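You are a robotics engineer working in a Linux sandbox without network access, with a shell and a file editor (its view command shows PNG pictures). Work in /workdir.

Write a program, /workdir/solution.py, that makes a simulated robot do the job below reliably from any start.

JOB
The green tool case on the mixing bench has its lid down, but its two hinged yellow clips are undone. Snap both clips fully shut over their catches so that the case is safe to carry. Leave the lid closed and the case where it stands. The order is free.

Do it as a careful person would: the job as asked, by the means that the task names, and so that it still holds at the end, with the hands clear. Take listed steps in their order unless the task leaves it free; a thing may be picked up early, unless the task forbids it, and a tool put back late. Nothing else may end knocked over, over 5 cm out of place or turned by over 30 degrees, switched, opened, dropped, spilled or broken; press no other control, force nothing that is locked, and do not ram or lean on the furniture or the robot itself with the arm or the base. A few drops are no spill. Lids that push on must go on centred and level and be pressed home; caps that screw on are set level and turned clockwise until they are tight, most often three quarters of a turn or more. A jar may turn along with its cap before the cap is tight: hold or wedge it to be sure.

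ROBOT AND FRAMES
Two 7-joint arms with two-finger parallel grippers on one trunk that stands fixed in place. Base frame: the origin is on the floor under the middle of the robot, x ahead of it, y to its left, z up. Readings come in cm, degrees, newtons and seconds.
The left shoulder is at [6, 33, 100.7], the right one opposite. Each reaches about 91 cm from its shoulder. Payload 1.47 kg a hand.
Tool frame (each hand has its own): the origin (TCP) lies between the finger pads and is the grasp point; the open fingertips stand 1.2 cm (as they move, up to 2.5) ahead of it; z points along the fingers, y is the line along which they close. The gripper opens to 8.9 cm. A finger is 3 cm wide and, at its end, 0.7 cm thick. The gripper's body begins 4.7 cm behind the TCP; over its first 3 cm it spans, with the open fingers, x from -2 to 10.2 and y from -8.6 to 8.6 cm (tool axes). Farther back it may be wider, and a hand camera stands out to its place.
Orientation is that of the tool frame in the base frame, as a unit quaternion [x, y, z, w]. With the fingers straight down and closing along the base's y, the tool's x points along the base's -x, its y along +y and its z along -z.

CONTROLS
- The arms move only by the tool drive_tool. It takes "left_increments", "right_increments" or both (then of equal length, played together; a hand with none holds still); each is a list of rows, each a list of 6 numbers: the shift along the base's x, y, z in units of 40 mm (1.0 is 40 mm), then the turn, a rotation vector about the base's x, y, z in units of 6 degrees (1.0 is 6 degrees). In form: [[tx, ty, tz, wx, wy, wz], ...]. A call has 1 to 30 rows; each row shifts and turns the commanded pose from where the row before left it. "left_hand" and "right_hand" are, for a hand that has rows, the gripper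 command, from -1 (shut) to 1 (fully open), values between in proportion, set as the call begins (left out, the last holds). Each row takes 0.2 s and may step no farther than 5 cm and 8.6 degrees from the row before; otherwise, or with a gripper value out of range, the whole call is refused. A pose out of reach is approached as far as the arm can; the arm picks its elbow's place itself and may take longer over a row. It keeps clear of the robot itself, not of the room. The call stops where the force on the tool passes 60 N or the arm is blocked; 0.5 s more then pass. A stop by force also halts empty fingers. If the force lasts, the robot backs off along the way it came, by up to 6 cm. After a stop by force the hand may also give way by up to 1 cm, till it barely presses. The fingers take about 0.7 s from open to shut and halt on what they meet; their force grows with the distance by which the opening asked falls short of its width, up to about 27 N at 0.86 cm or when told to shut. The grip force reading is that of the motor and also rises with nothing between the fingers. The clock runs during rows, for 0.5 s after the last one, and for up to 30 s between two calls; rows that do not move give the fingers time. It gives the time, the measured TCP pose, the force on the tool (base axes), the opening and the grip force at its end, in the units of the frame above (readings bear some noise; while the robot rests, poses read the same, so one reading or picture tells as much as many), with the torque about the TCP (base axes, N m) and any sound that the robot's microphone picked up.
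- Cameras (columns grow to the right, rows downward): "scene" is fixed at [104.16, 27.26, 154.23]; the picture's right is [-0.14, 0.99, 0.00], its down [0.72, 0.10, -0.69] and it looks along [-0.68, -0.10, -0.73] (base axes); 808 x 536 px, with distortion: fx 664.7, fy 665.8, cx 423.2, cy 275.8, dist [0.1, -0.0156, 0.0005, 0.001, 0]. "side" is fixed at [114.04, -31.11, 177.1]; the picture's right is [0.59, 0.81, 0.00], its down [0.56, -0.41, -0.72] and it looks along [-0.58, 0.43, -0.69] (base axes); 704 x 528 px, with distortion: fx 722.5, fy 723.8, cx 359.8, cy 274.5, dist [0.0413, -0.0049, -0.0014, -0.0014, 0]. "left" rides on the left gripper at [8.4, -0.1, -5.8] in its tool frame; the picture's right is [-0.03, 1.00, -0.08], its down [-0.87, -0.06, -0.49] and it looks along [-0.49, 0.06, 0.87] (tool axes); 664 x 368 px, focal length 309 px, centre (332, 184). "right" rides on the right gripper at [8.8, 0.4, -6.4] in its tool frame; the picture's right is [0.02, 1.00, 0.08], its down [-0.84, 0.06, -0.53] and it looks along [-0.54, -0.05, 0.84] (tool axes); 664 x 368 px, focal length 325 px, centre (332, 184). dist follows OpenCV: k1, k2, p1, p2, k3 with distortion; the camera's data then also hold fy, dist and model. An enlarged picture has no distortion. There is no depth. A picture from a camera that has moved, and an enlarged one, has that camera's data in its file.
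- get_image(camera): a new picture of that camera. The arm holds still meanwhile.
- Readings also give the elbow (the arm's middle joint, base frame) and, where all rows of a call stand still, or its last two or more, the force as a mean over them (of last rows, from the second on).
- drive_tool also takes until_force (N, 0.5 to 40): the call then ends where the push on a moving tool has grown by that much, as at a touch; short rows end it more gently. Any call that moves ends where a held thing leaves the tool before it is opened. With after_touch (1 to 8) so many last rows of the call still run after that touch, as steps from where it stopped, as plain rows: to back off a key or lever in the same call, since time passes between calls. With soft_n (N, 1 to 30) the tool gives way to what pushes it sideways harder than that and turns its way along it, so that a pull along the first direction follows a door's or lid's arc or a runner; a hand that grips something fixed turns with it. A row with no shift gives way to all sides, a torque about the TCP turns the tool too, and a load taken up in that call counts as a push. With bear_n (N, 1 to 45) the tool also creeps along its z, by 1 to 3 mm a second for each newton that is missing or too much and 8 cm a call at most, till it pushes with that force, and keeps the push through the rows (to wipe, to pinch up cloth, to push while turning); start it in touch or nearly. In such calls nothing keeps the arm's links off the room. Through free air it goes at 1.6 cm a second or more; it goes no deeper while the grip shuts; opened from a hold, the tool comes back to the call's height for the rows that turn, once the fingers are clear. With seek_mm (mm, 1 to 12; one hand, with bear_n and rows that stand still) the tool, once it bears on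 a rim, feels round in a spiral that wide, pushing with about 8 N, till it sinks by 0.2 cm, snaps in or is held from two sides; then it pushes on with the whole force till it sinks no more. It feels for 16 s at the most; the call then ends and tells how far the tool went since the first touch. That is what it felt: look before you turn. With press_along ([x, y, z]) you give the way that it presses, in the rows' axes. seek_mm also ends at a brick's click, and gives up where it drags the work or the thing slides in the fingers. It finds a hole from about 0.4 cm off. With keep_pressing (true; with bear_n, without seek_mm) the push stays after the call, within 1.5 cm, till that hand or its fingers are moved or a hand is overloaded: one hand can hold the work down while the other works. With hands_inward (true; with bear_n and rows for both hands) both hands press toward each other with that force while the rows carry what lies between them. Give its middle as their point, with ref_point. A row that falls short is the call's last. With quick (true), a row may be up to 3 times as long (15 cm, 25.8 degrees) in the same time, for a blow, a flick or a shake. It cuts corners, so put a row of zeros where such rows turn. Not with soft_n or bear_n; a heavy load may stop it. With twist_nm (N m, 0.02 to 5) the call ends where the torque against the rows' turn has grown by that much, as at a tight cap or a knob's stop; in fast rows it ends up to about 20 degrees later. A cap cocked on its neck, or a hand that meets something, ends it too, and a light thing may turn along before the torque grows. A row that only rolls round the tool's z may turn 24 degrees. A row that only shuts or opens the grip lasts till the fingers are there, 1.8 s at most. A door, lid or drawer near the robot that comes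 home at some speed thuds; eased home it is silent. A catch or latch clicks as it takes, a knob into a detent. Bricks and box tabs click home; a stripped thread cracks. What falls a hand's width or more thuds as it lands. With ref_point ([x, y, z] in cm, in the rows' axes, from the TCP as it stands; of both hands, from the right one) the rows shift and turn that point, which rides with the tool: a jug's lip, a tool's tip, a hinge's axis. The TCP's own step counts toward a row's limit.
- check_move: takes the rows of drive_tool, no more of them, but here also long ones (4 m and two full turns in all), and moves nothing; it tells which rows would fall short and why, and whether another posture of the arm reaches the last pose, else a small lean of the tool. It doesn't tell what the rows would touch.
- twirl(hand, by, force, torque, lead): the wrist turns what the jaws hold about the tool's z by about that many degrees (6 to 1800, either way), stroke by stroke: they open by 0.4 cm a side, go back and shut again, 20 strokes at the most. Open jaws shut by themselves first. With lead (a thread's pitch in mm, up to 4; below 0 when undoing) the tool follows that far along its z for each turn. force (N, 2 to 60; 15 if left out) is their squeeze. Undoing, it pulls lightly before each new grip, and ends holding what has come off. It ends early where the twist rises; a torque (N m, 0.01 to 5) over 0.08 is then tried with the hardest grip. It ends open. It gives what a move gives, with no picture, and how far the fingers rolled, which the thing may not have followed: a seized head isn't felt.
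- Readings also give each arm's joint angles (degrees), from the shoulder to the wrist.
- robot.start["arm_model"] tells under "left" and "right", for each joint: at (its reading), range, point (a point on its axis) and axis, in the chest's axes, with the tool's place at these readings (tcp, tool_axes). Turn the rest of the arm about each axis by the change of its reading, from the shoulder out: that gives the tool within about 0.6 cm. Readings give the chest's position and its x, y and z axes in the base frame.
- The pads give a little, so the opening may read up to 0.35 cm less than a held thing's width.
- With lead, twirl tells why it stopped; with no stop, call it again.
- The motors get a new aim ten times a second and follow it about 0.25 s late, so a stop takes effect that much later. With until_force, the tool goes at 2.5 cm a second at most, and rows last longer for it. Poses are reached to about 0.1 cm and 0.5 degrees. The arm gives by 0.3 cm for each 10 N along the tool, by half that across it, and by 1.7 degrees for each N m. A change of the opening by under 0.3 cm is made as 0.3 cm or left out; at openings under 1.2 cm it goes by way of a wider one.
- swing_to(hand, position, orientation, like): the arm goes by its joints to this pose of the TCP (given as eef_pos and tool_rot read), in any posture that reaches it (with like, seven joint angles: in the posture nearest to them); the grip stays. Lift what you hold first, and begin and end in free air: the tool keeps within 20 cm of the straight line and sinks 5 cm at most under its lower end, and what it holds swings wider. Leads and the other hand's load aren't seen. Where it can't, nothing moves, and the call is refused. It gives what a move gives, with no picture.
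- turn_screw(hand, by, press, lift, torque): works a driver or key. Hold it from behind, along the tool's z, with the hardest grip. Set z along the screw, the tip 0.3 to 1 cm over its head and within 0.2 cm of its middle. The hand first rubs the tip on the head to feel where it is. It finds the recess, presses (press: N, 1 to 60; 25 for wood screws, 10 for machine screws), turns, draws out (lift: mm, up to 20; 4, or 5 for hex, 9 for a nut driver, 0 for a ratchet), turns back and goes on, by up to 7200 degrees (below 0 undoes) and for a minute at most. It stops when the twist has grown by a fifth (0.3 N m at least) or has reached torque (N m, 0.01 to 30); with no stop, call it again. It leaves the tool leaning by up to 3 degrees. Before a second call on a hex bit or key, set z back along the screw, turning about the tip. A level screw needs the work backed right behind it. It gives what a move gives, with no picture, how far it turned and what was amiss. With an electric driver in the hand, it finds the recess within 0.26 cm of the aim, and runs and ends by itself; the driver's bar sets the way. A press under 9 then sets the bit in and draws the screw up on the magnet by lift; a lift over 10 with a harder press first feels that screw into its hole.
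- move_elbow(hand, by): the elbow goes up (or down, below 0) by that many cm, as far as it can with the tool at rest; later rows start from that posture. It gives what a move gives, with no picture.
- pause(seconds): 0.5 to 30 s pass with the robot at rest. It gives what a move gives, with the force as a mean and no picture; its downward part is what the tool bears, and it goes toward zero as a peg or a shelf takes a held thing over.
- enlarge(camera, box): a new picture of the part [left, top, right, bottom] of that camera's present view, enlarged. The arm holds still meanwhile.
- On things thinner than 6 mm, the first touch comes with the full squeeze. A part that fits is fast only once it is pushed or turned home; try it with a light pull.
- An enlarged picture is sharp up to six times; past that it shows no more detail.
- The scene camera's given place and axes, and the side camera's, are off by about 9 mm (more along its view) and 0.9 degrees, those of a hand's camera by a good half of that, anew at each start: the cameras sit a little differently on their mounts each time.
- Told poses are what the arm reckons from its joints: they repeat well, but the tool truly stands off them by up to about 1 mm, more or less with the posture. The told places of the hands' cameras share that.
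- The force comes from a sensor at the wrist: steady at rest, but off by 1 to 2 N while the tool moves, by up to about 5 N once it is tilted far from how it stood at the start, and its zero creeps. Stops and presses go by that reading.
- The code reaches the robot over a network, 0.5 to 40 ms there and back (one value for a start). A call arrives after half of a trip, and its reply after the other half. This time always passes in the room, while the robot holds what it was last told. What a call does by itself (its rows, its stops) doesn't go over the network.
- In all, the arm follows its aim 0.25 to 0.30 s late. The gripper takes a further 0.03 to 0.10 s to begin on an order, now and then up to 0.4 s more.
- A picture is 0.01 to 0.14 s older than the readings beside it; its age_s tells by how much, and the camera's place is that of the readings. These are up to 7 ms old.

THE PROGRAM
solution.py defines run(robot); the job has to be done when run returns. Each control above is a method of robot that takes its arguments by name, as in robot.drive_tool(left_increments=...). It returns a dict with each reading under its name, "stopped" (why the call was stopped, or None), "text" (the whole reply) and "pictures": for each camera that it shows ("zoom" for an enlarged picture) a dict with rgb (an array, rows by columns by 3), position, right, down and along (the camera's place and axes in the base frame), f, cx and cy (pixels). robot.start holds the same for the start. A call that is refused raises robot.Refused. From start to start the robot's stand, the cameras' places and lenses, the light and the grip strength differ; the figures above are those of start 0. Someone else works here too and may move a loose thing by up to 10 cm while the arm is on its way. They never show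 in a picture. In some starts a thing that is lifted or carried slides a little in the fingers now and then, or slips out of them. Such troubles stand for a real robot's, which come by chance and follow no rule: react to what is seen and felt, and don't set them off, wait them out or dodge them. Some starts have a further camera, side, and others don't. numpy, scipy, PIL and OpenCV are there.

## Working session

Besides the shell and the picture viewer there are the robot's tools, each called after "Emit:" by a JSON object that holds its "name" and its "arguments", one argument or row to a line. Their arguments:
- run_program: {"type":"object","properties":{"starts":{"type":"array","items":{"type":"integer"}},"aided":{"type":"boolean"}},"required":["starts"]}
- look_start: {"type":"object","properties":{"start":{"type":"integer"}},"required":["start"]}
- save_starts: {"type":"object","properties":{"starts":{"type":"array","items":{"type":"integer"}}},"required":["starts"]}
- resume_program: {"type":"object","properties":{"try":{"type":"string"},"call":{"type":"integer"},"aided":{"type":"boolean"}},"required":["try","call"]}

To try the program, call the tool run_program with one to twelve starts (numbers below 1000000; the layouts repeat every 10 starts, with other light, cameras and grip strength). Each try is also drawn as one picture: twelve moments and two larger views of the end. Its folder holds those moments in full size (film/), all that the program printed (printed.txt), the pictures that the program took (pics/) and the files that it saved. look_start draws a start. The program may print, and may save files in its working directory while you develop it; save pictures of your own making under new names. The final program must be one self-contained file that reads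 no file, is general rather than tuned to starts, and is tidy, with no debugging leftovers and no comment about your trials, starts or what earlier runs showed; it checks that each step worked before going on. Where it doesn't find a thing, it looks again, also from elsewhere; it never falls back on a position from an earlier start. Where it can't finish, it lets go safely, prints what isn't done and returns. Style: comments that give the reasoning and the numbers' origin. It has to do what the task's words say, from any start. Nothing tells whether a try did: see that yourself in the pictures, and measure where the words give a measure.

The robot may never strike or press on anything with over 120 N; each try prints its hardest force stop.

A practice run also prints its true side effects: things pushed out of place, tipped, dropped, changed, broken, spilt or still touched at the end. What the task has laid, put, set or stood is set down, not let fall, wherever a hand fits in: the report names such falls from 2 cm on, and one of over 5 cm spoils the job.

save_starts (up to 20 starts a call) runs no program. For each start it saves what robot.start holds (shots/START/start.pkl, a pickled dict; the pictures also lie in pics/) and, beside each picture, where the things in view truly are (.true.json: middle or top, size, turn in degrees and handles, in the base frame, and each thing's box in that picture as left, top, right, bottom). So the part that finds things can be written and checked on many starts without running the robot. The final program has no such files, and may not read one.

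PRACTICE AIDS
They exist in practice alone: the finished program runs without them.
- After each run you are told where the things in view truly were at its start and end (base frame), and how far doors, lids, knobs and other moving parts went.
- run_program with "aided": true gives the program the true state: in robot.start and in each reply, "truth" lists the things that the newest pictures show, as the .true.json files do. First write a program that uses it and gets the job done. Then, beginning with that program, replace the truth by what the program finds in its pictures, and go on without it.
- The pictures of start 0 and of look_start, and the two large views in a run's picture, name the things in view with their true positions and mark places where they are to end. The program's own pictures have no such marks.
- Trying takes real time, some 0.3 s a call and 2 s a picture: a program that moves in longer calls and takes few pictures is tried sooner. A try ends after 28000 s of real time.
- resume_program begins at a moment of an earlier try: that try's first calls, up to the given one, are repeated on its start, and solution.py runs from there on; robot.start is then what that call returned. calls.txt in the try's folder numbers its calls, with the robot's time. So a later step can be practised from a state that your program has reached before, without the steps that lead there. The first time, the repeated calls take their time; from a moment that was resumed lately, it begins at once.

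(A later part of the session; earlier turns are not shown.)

View /workdir/dev/m_scene0.png

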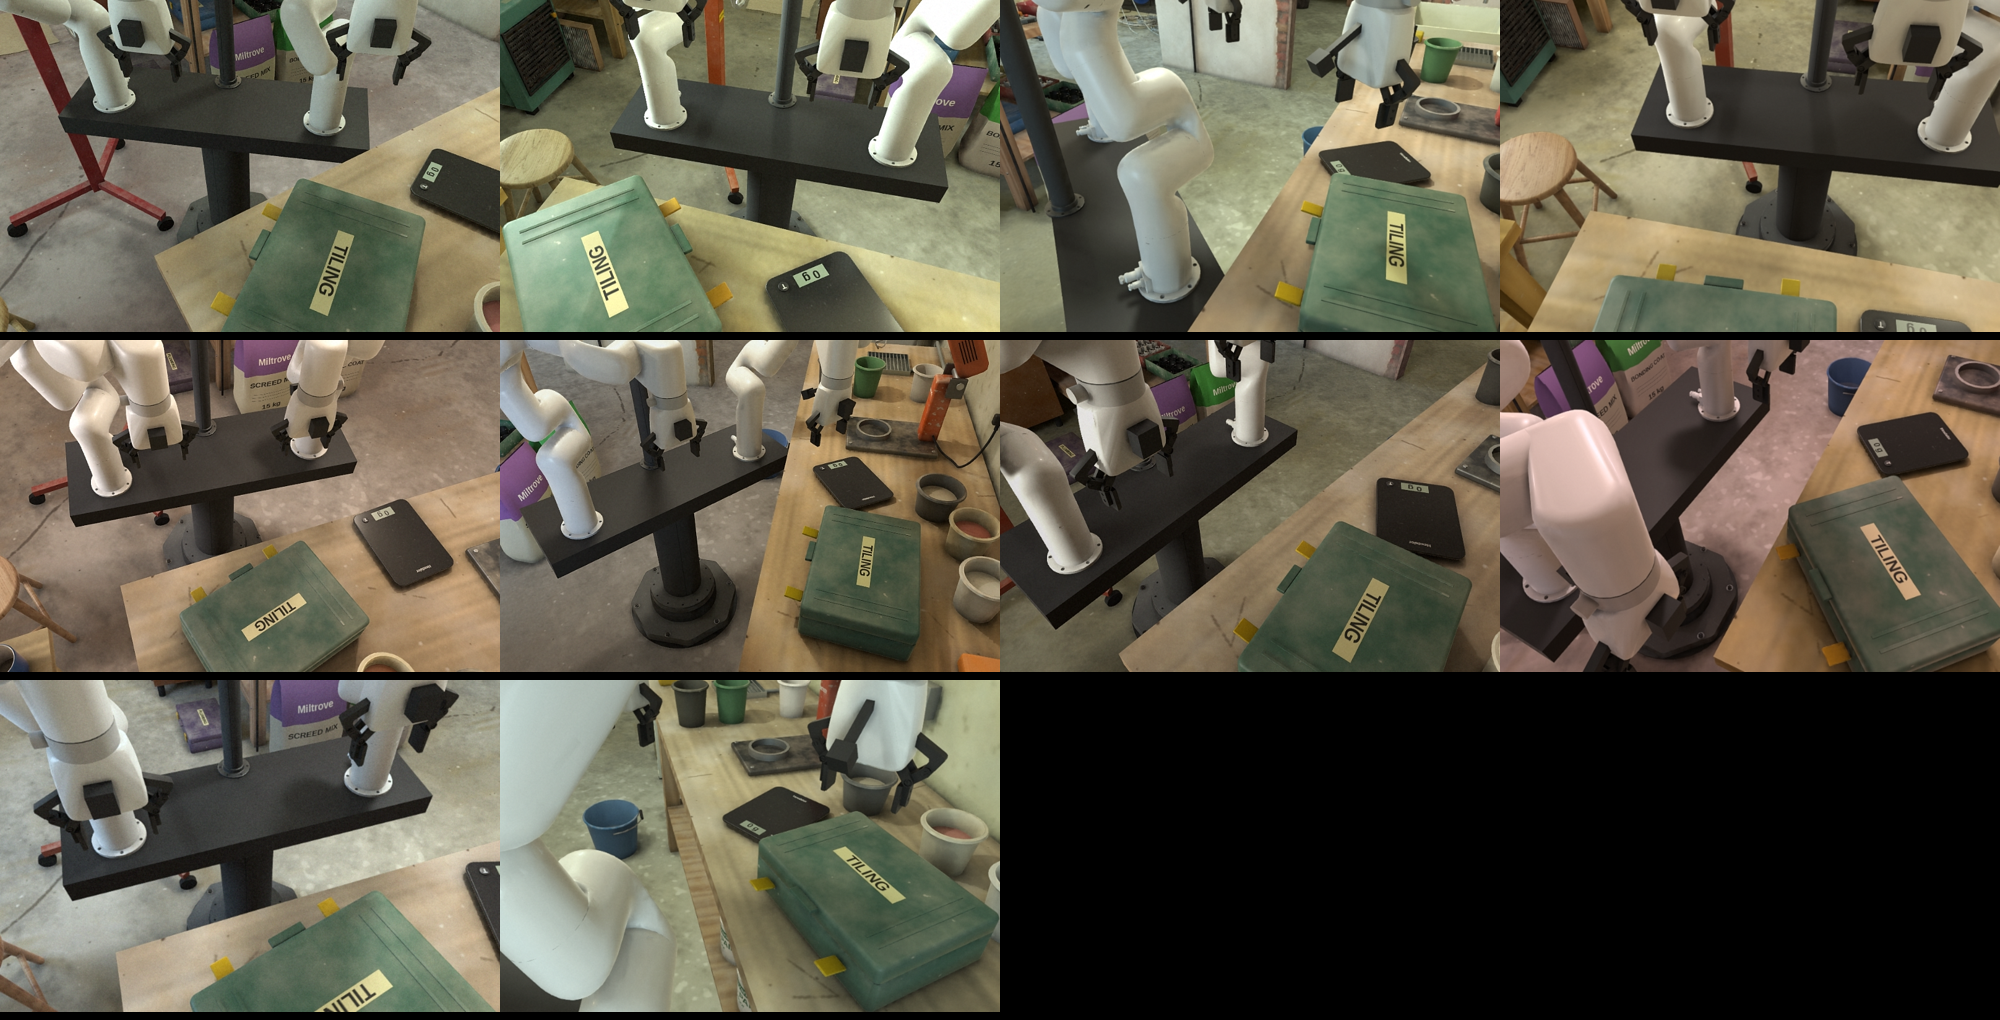

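View /workdir/dev/m_side0.png

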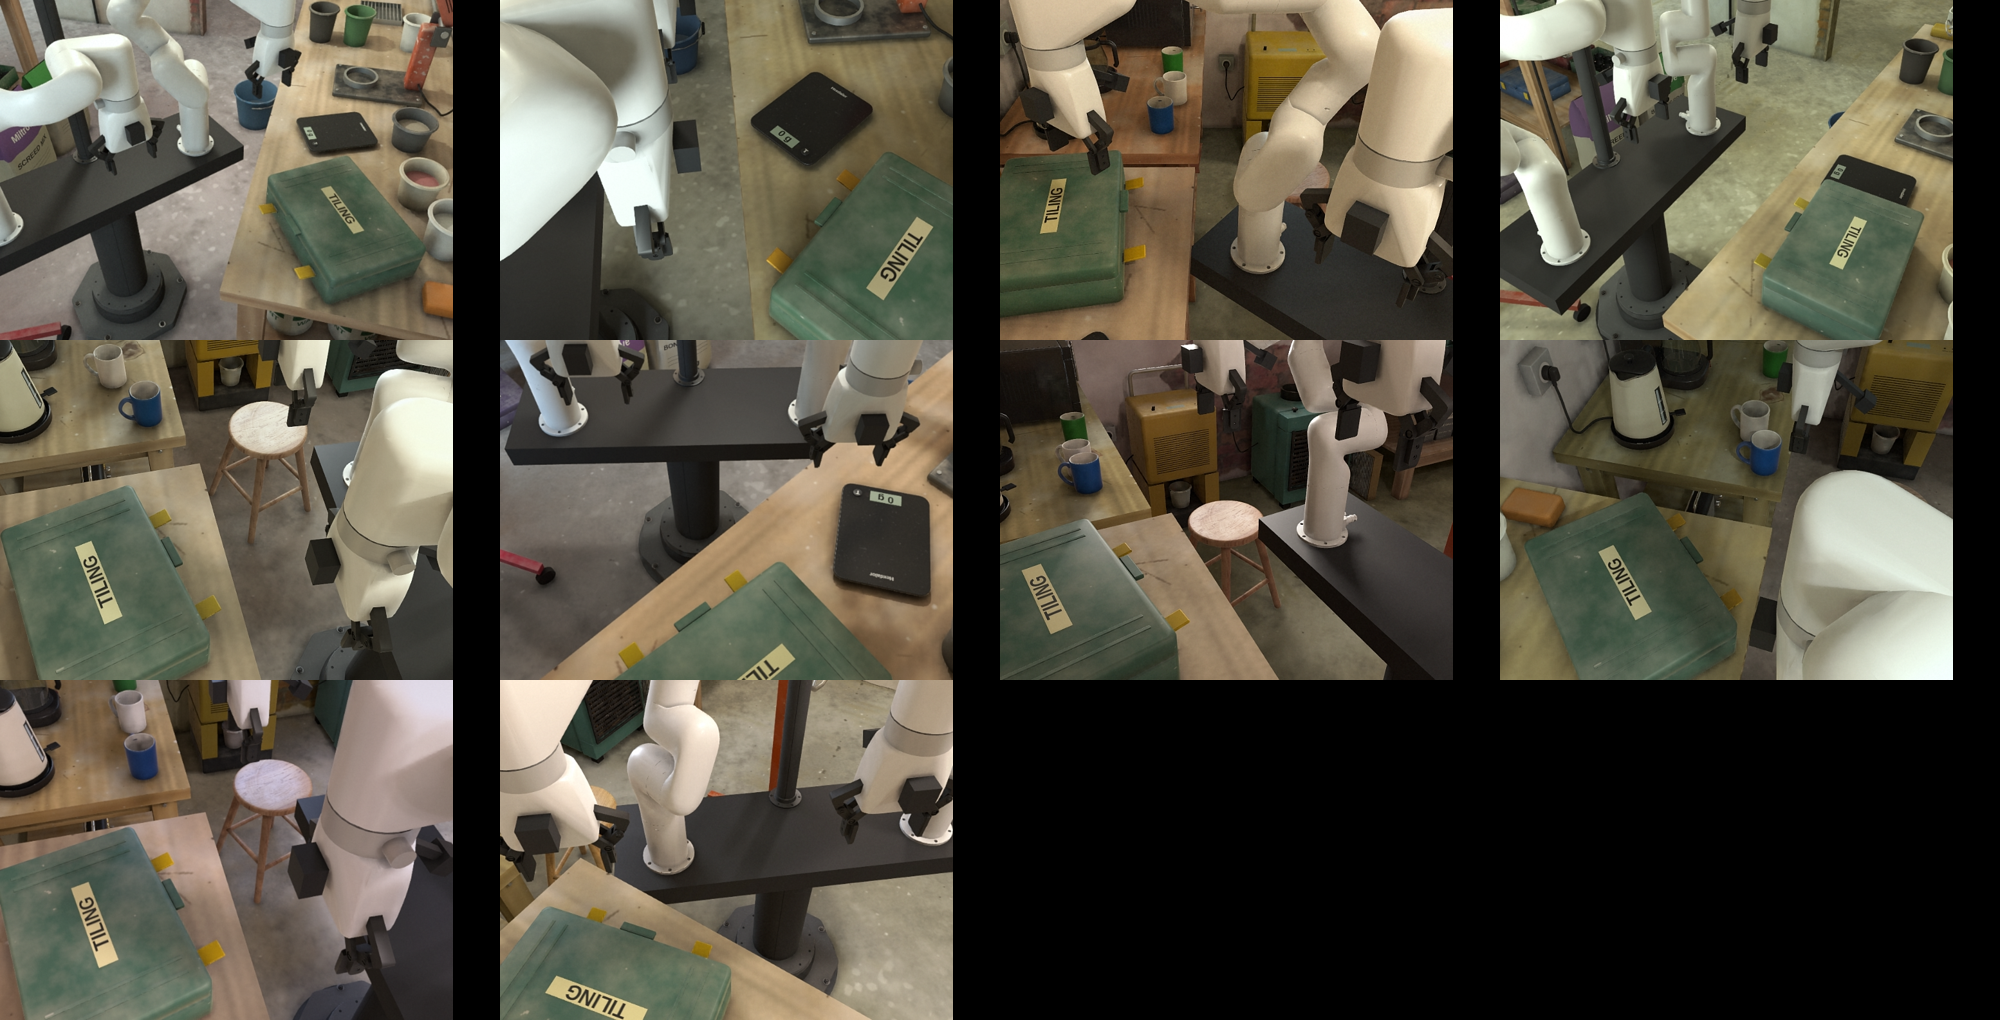

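View /workdir/dev/m_right0.png

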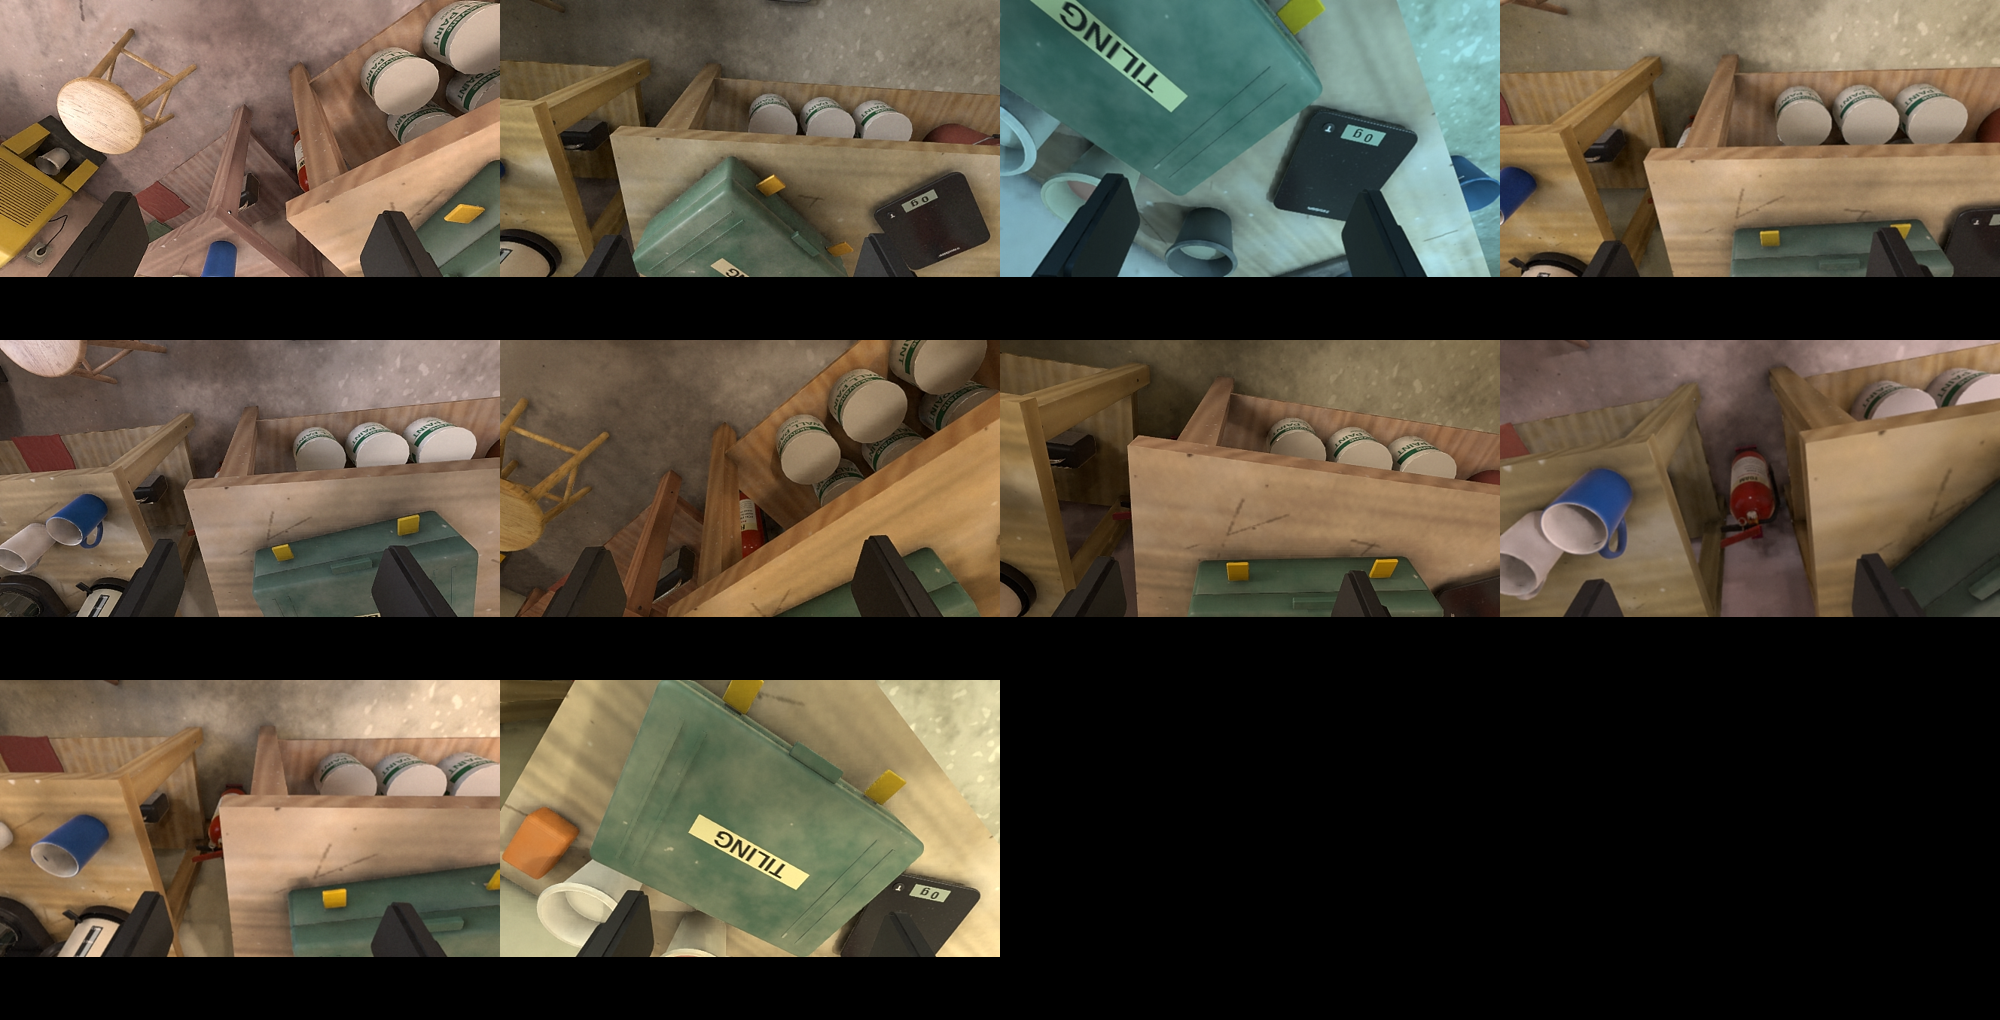

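```bash
cd /workdir; cat > dev/base.py <<'E'
import numpy as np, cv2, pickle
from scipy.spatial.transform import Rotation as Rot
UP=np.array([0,0,1.])
def unit(v):
    v=np.asarray(v,float); return v/np.linalg.norm(v)
class R:
    def __init__(s,robot):
        s.r=robot; s.last=robot.start; s.T={}
        s.note(robot.start)
    def note(s,o):
        if 'left_eef_pos' in o or 'right_eef_pos' in o: s.last={**s.last,**o}
        t=o.get('truth')
        if t:
            if isinstance(t,dict): t=t.get('things',t)
            for x in t: s.T[x['name']]=x
        return o
    def pose(s,h):
        return np.array(s.last[h+'_eef_pos']),Rot.from_quat(s.last[h+'_tool_rot'])
    def rows(s,h,p,Rm=None,step=3.0,deg=7):
        p0,R0=s.pose(h)
        w=(Rm*R0.inv()).as_rotvec(degrees=True) if Rm is not None else np.zeros(3)
        d=np.array(p)-p0
        n=int(max(1,np.ceil(np.linalg.norm(d)/step),np.ceil(np.linalg.norm(w)/deg)))
        return [list(map(float,np.r_[d/4/n,w/6/n]))]*n
    def go(s,h,p,Rm=None,step=3.0,grip=None,**kw):
        rows=s.rows(h,p,Rm,step)
        for i in range(0,len(rows),30):
            a={h+'_increments':rows[i:i+30]}
            if grip is not None: a[h+'_hand']=grip
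            o=s.note(s.r.drive_tool(**a,**kw))
            if o['stopped']: break
        return o
def frame(s):
    L=s.T["tiler's case left latch"];Rr=s.T["tiler's case right latch"]
    pl=np.array(L['pivot']);pr=np.array(Rr['pivot'])
    u=unit(pr-pl); n=np.cross(UP,u)
    return pl,pr,u,n
def ori(n,pitch,camup=False):
    p=np.radians(pitch); z=n*np.cos(p)-UP*np.sin(p); x=-(n*np.sin(p)+UP*np.cos(p))
    if camup: x=-x
    return Rot.from_matrix(np.c_[x,np.cross(z,x),z])
E
cat dev/base.py > solution.py; cat >> solution.py <<'E'
def run(robot):
    s=R(robot); print(type(robot.start['truth']), dir(robot))
    pl,pr,u,n=frame(s)
    h='right'; P=pr
    Rm=ori(n,60)
    corner=np.array([-1.5,0,2.5])
    def tcp(out,up): return P-n*out+UP*up-Rm.apply(corner)
    def rep(tag,o):
        p,Q=s.pose(h); c=p+Q.apply(corner)-P; f=np.array(o[h+'_wrist_force'])
        t=s.T["tiler's case right latch"]
        print(tag,'out %.2f up %.2f'%(-c@n,c[2]),'F n %.1f u %.1f z %.1f'%(f@n,f@u,f[2]),o['stopped'],t['now'],t['pivot'],[l for l in o['text'].split('\n') if 'sound' in l.lower() or 'hear' in l.lower()])
    o=s.go(h,tcp(8,12),Rm,grip=-1); print(o['text'], list(o), list(o['pictures']))
    s.note(robot.get_image(camera='right'))
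    o=s.go(h,tcp(6,-1.8),Rm); rep('low',o)
    s.note(robot.get_image(camera='right'))
    s.note(robot.get_image(camera='side'))
    s.note(robot.get_image(camera='scene'))
    for a in [(2.8,-1.8),(2.8,-.8),(2.7,.5),(2.6,1.5),(2.5,2.5),(2,2.9),(1.5,3),(1.2,3),(1,3),(.8,3),(.6,3),(.4,3),(.2,3),(0,3),(-.2,3)]:
        o=s.go(h,tcp(*a),Rm,step=.5)
        s.note(robot.get_image(camera='side'))
        rep(a,o)
        if np.linalg.norm(o[h+'_wrist_force'])>40: break
    o=s.go(h,tcp(6,6),Rm); s.note(robot.get_image(camera='right')); rep('back',o)
E
```

```text
(no output)
```

Emit:
{"name": "run_program", "arguments": {
  "starts": [8],
  "aided": true
}}

```text
start 8: the program ran to its end; ended at 19 s after 38 calls; force stops 0; side effects: none; picture: runs/002_start8/film.png
truly, at the start (base frame, cm): tiler's case left latch middle [48.8, 1.1, 91.1], turned to 80.0 degrees (shut 0.0, open 80.0); tiler's case right latch middle [53.8, -18.7, 91.1], turned to 80.0 degrees (shut 0.0, open 80.0); mixing scale tare button middle [47.7, 32.6, 87.9], slid to -0.0 (shut 0.0, open 0.2); tiler's case lid middle [65.1, -5.4, 95.4], turned to -0.0 degrees (shut 0.0, open 105.0); mixing scale middle [57.5, 35.7, 86.8], turned -105.0 degrees; tiler's case middle [65.3, -5.3, 89.3], turned -76.0 degrees
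truly, at the end (base frame, cm): tiler's case left latch middle [49.3, 1.0, 91.1], turned to 80.0 degrees (shut 0.0, open 80.0); tiler's case right latch middle [56.2, -18.3, 92.5], turned to 6.7 degrees (shut 0.0, open 80.0); tiler's case lid middle [65.6, -5.1, 95.4], turned to -0.0 degrees (shut 0.0, open 105.0); tiler's case middle [65.9, -5.1, 89.3], turned -75.0 degrees; mixing scale tare button middle [47.7, 32.6, 87.9], slid to -0.0 (shut 0.0, open 0.2); mixing scale middle [57.5, 35.7, 86.8], turned -105.0 degrees
truly, parts that move: tiler's case left latch turns from 0 (shut) to 80 (open) degrees: 80 at the start, 80 to 80 on the way, 80 at the end; tiler's case right latch turns from 0 (shut) to 80 (open) degrees: 80 at the start, 5.9 to 80 on the way, 6.7 at the end; mixing scale tare button slides from 0 (shut) to 2 (open) mm: -0 at the start, -0 to -0 on the way, -0 at the end; tiler's case lid turns from 0 (shut) to 105 (open) degrees: -0 at the start, -0 to -0 on the way, -0 at the end
, 1.0, 0.0, 0.0]
left_wrist_force: [0.2, 0.0, -0.1]
left_moment: [0.0, 0.02, -0.01]
left_width: 8.88
left_gripper_force: 0.0
left_joint angles: [48.1, -18.7, -11.2, 107.6, -3.6, 90.7, -142.8]
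left_elbow: [3.69, 37.0, 130.09]
right_eef_pos: [45.3, -20.88, 104.1]
right_tool_rot: [-0.116, 0.96, 0.029, 0.255]
right_wrist_force: [0.1, 0.4, -0.6]
right_moment: [-0.04, -0.04, -0.02]
right_width: 0.0
right_gripper_force: 17.0
right_joint angles: [62.5, -43.9, -36.9, 144.3, -43.3, 49.5, -144.0]
right_elbow: [0.79, -49.81, 124.72]
right joints allow a turn about the tool's z of: [360.0, -40.0]
chest position: [0.02, 0.01, 100.7]
chest axes: [[1.0, 0.0, -0.0001], [0.0, 1.0, 0.0], [0.0001, 0.0, 1.0]] ['stopped', 'text', 'clock', 'left_eef_pos', 'left_tool_rot', 'left_wrist_force', 'left_moment', 'left_width', 'left_gripper_force', 'left_joint angles', 'left_elbow', 'right_eef_pos', 'right_tool_rot', 'right_wrist_force', 'right_moment', 'right_width', 'right_gripper_force', 'right_joint angles', 'right_elbow', "right joints allow a turn about the tool's z of", 'chest position', 'chest axes', 'truth', 'pictures'] []
low out 6.06 up -1.74 F n 0.1 u -0.3 z -0.3 None 80.0 [55.5, -18.3, 90.7] []
(2.8, -1.8) out 2.78 up -1.89 F n -0.2 u -0.1 z -0.4 None 80.0 [55.5, -18.3, 90.7] []
(2.8, -0.8) out 2.87 up -0.75 F n -0.6 u -0.2 z -0.5 None 75.9 [55.5, -18.3, 90.7] []
(2.7, 0.5) out 2.67 up 0.50 F n -0.3 u -0.3 z -0.9 None 60.4 [55.5, -18.3, 90.7] []
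(2.6, 1.5) out 2.51 up 1.51 F n -0.1 u -0.1 z 0.1 None 49.1 [55.5, -18.3, 90.7] []
(2.5, 2.5) out 2.55 up 2.51 F n -0.5 u 0.1 z -0.5 None 41.8 [55.5, -18.3, 90.7] []
(2, 2.9) out 1.99 up 2.97 F n -0.8 u -0.3 z -0.3 None 30.9 [55.5, -18.3, 90.7] []
(1.5, 3) out 1.53 up 2.88 F n -1.1 u -0.2 z -0.5 None 24.9 [55.5, -18.3, 90.7] []
(1.2, 3) out 1.15 up 3.12 F n -0.9 u -0.7 z -0.2 None 17.6 [55.5, -18.3, 90.7] []
(1, 3) out 1.00 up 2.93 F n -1.2 u -0.3 z -0.2 None 16.0 [55.5, -18.3, 90.7] []
(0.8, 3) out 0.86 up 3.04 F n -0.6 u -0.6 z -0.6 None 12.8 [55.5, -18.3, 90.7] []
(0.6, 3) out 0.61 up 2.98 F n -0.9 u -0.3 z -0.1 None 8.4 [55.5, -18.3, 90.7] []
(0.4, 3) out 0.52 up 2.99 F n -4.8 u 0.2 z 1.1 None 6.3 [55.5, -18.3, 90.7] []
(0.2, 3) out 0.32 up 2.99 F n -9.1 u 1.0 z 2.6 None 6.0 [55.7, -18.3, 90.7] []
(0, 3) out 0.05 up 3.00 F n -9.2 u 2.4 z 2.0 None 5.9 [56.0, -18.3, 90.7] []
(-0.2, 3) out -0.34 up 2.99 F n -6.2 u 2.9 z 0.0 None 6.1 [56.4, -18.2, 90.7] []
back out 5.79 up 6.05 F n -0.2 u 0.0 z -0.7 None 6.7 [56.4, -18.2, 90.7] []
```

View /workdir/runs/002_start8/film.png

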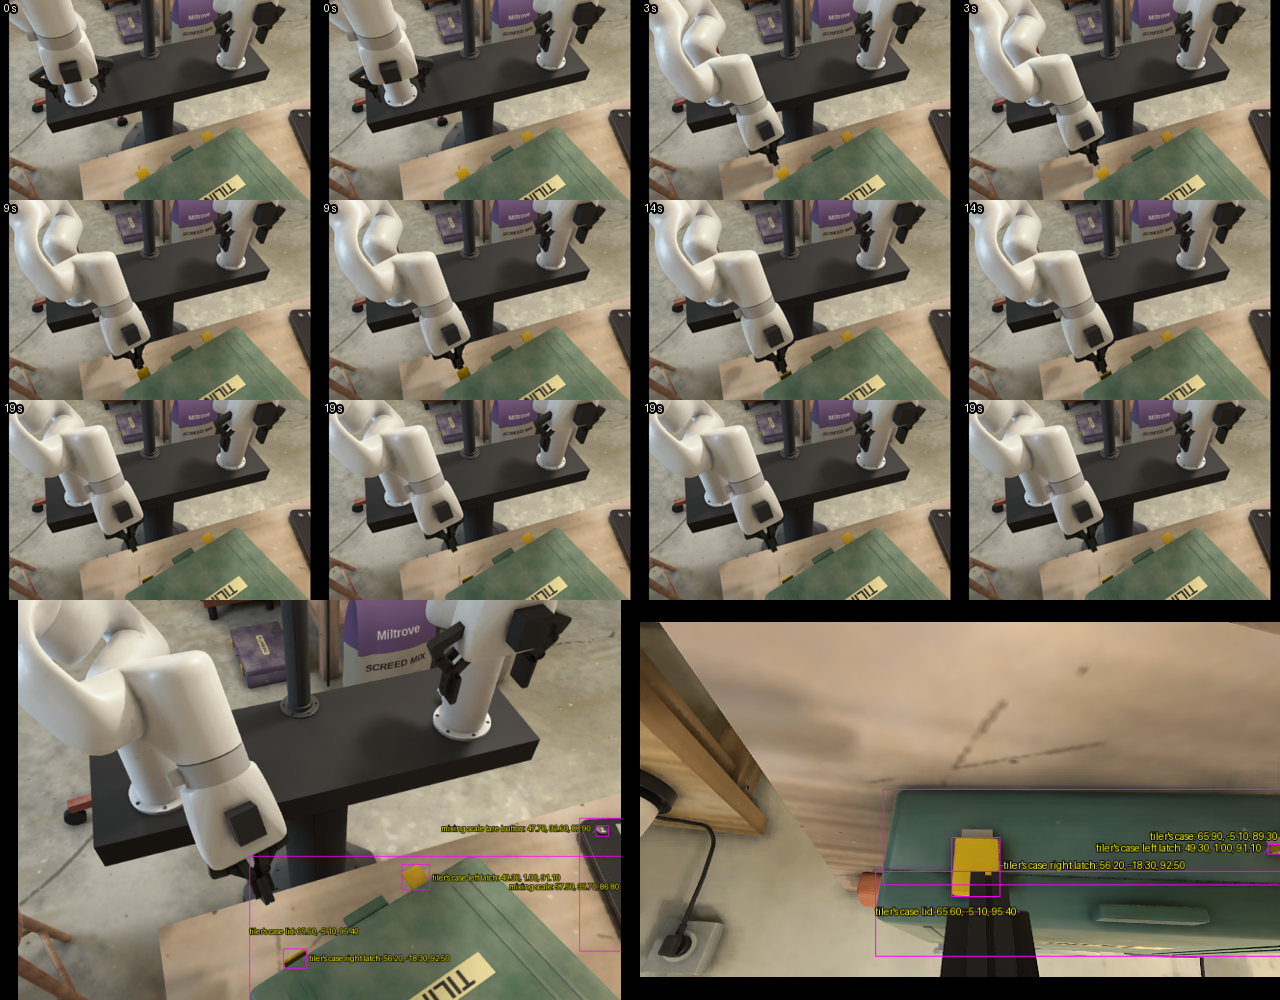

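```bash
cd /workdir; ls runs runs/002_start8 runs/002_start8/*/ | head -80; head -5 runs/002_start8/printed.txt; head runs/002_start8/calls.txt
```

```text
runs:
002_start8

runs/002_start8:
calls.txt
film
film.png
pics
printed.txt
solution.py

runs/002_start8/film/:
00_0s.png
01_0s.png
02_3s.png
03_3s.png
04_9s.png
05_9s.png
06_14s.png
07_14s.png
08_19s.png
09_19s.png
10_19s.png
11_19s.png

runs/002_start8/pics/:
000_left.json
000_left.png
000_right.json
000_right.png
000_scene.json
000_scene.png
000_side.json
000_side.png
002_right.json
002_right.png
004_right.json
004_right.png
005_side.json
005_side.png
006_scene.json
006_scene.png
008_side.json
008_side.png
010_side.json
010_side.png
012_side.json
012_side.png
015_side.json
015_side.png
017_side.json
017_side.png
019_side.json
019_side.png
021_side.json
021_side.png
023_side.json
023_side.png
025_side.json
025_side.png
028_side.json
028_side.png
030_side.json
030_side.png
032_side.json
032_side.png
034_side.json
034_side.png
036_side.json
036_side.png
038_side.json
038_side.png
041_right.json
041_right.png
<class 'list'> ['Refused', '__class__', '__copy__', '__deepcopy__', '__delattr__', '__dict__', '__dir__', '__doc__', '__eq__', '__firstlineno__', '__format__', '__ge__', '__getattr__', '__getattribute__', '__getstate__', '__gt__', '__hash__', '__init__', '__init_subclass__', '__le__', '__lt__', '__module__', '__ne__', '__new__', '__reduce__', '__reduce_ex__', '__repr__', '__setattr__', '__sizeof__', '__static_attributes__', '__str__', '__subclasshook__', '__weakref__', '_answer', '_n', 'start']
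clock: 1.6
left_eef_pos: [37.21, 12.04, 113.62]
left_tool_rot: [0.002, 1.0, 0.0, 0.0]
left_wrist_force: [0.2, 0.0, -0.1]
1 1.6 s drive_tool
2 1.6 s get_image
3 3.2 s drive_tool
4 3.2 s get_image
5 3.2 s get_image
6 3.3 s get_image
7 5.3 s drive_tool
8 5.3 s get_image
9 6.5 s drive_tool
10 6.5 s get_image
```

```bash
cd /workdir; cat dev/base.py > solution.py; cat >> solution.py <<'E'
def run(robot):
    s=R(robot)
    pl,pr,u,n=frame(s)
    mid=(pl+pr)/2
    h='right'; P=pr
    Rm=ori(n,60)
    corner=np.array([-1.5,0,2.5])
    def tcp(out,up): return P-n*out+UP*up-Rm.apply(corner)
    base=set(robot.start)|{'truth',"right joints allow a turn about the tool's z of","left joints allow a turn about the tool's z of"}
    def rep(tag,o):
        p,Q=s.pose(h); c=p+Q.apply(corner)-P; f=np.array(o[h+'_wrist_force']); g=np.array(o['left_wrist_force']); q=s.pose('left')[0]-mid
        t=s.T["tiler's case right latch"]
        print(tag,'out %.2f up %.2f'%(-c@n,c[2]),'F n %.1f u %.1f z %.1f'%(f@n,f@u,f[2]),'G n %.1f u %.1f z %.1f'%(g@n,g@u,g[2]),'at %.2f %.2f %.2f'%(q@n,q@u,q[2]),o['stopped'],t['now'],t['pivot'],{k:v for k,v in o.items() if k not in base})
    H=mid+n*9-u*10
    s.go('left',H+UP*12,grip=-1)
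    s.go('left',H+UP*9.5,grip=-1)
    o=s.go('left',H+UP*6,step=.5,until_force=4); rep('touch',o)
    o=s.note(robot.drive_tool(left_increments=[[0]*6]*5,bear_n=40,keep_pressing=True)); rep('bear',o); print(o['text'][:300])
    o=s.go(h,tcp(8,12),Rm,grip=-1)
    o=s.go(h,tcp(6,-1.8),Rm); rep('low',o)
    for a in [(2.8,-1.8),(2.5,2.5),(1,3)]:
        o=s.go(h,tcp(*a),Rm,step=1)
    for i in range(16):
        o=s.note(robot.drive_tool(right_increments=[list(np.r_[n*.12/4,0,0,0])]))
        rep(i,o)
        if 'click' in o['text']: print(o['text'][:200],'...',o['text'][-200:])
        if np.linalg.norm(o[h+'_wrist_force'])>45: break
    o=s.go(h,tcp(6,6),Rm); s.note(robot.get_image(camera='right')); rep('back',o)
    s.go('left',H+UP*15)
E
```

```text
(no output)
```

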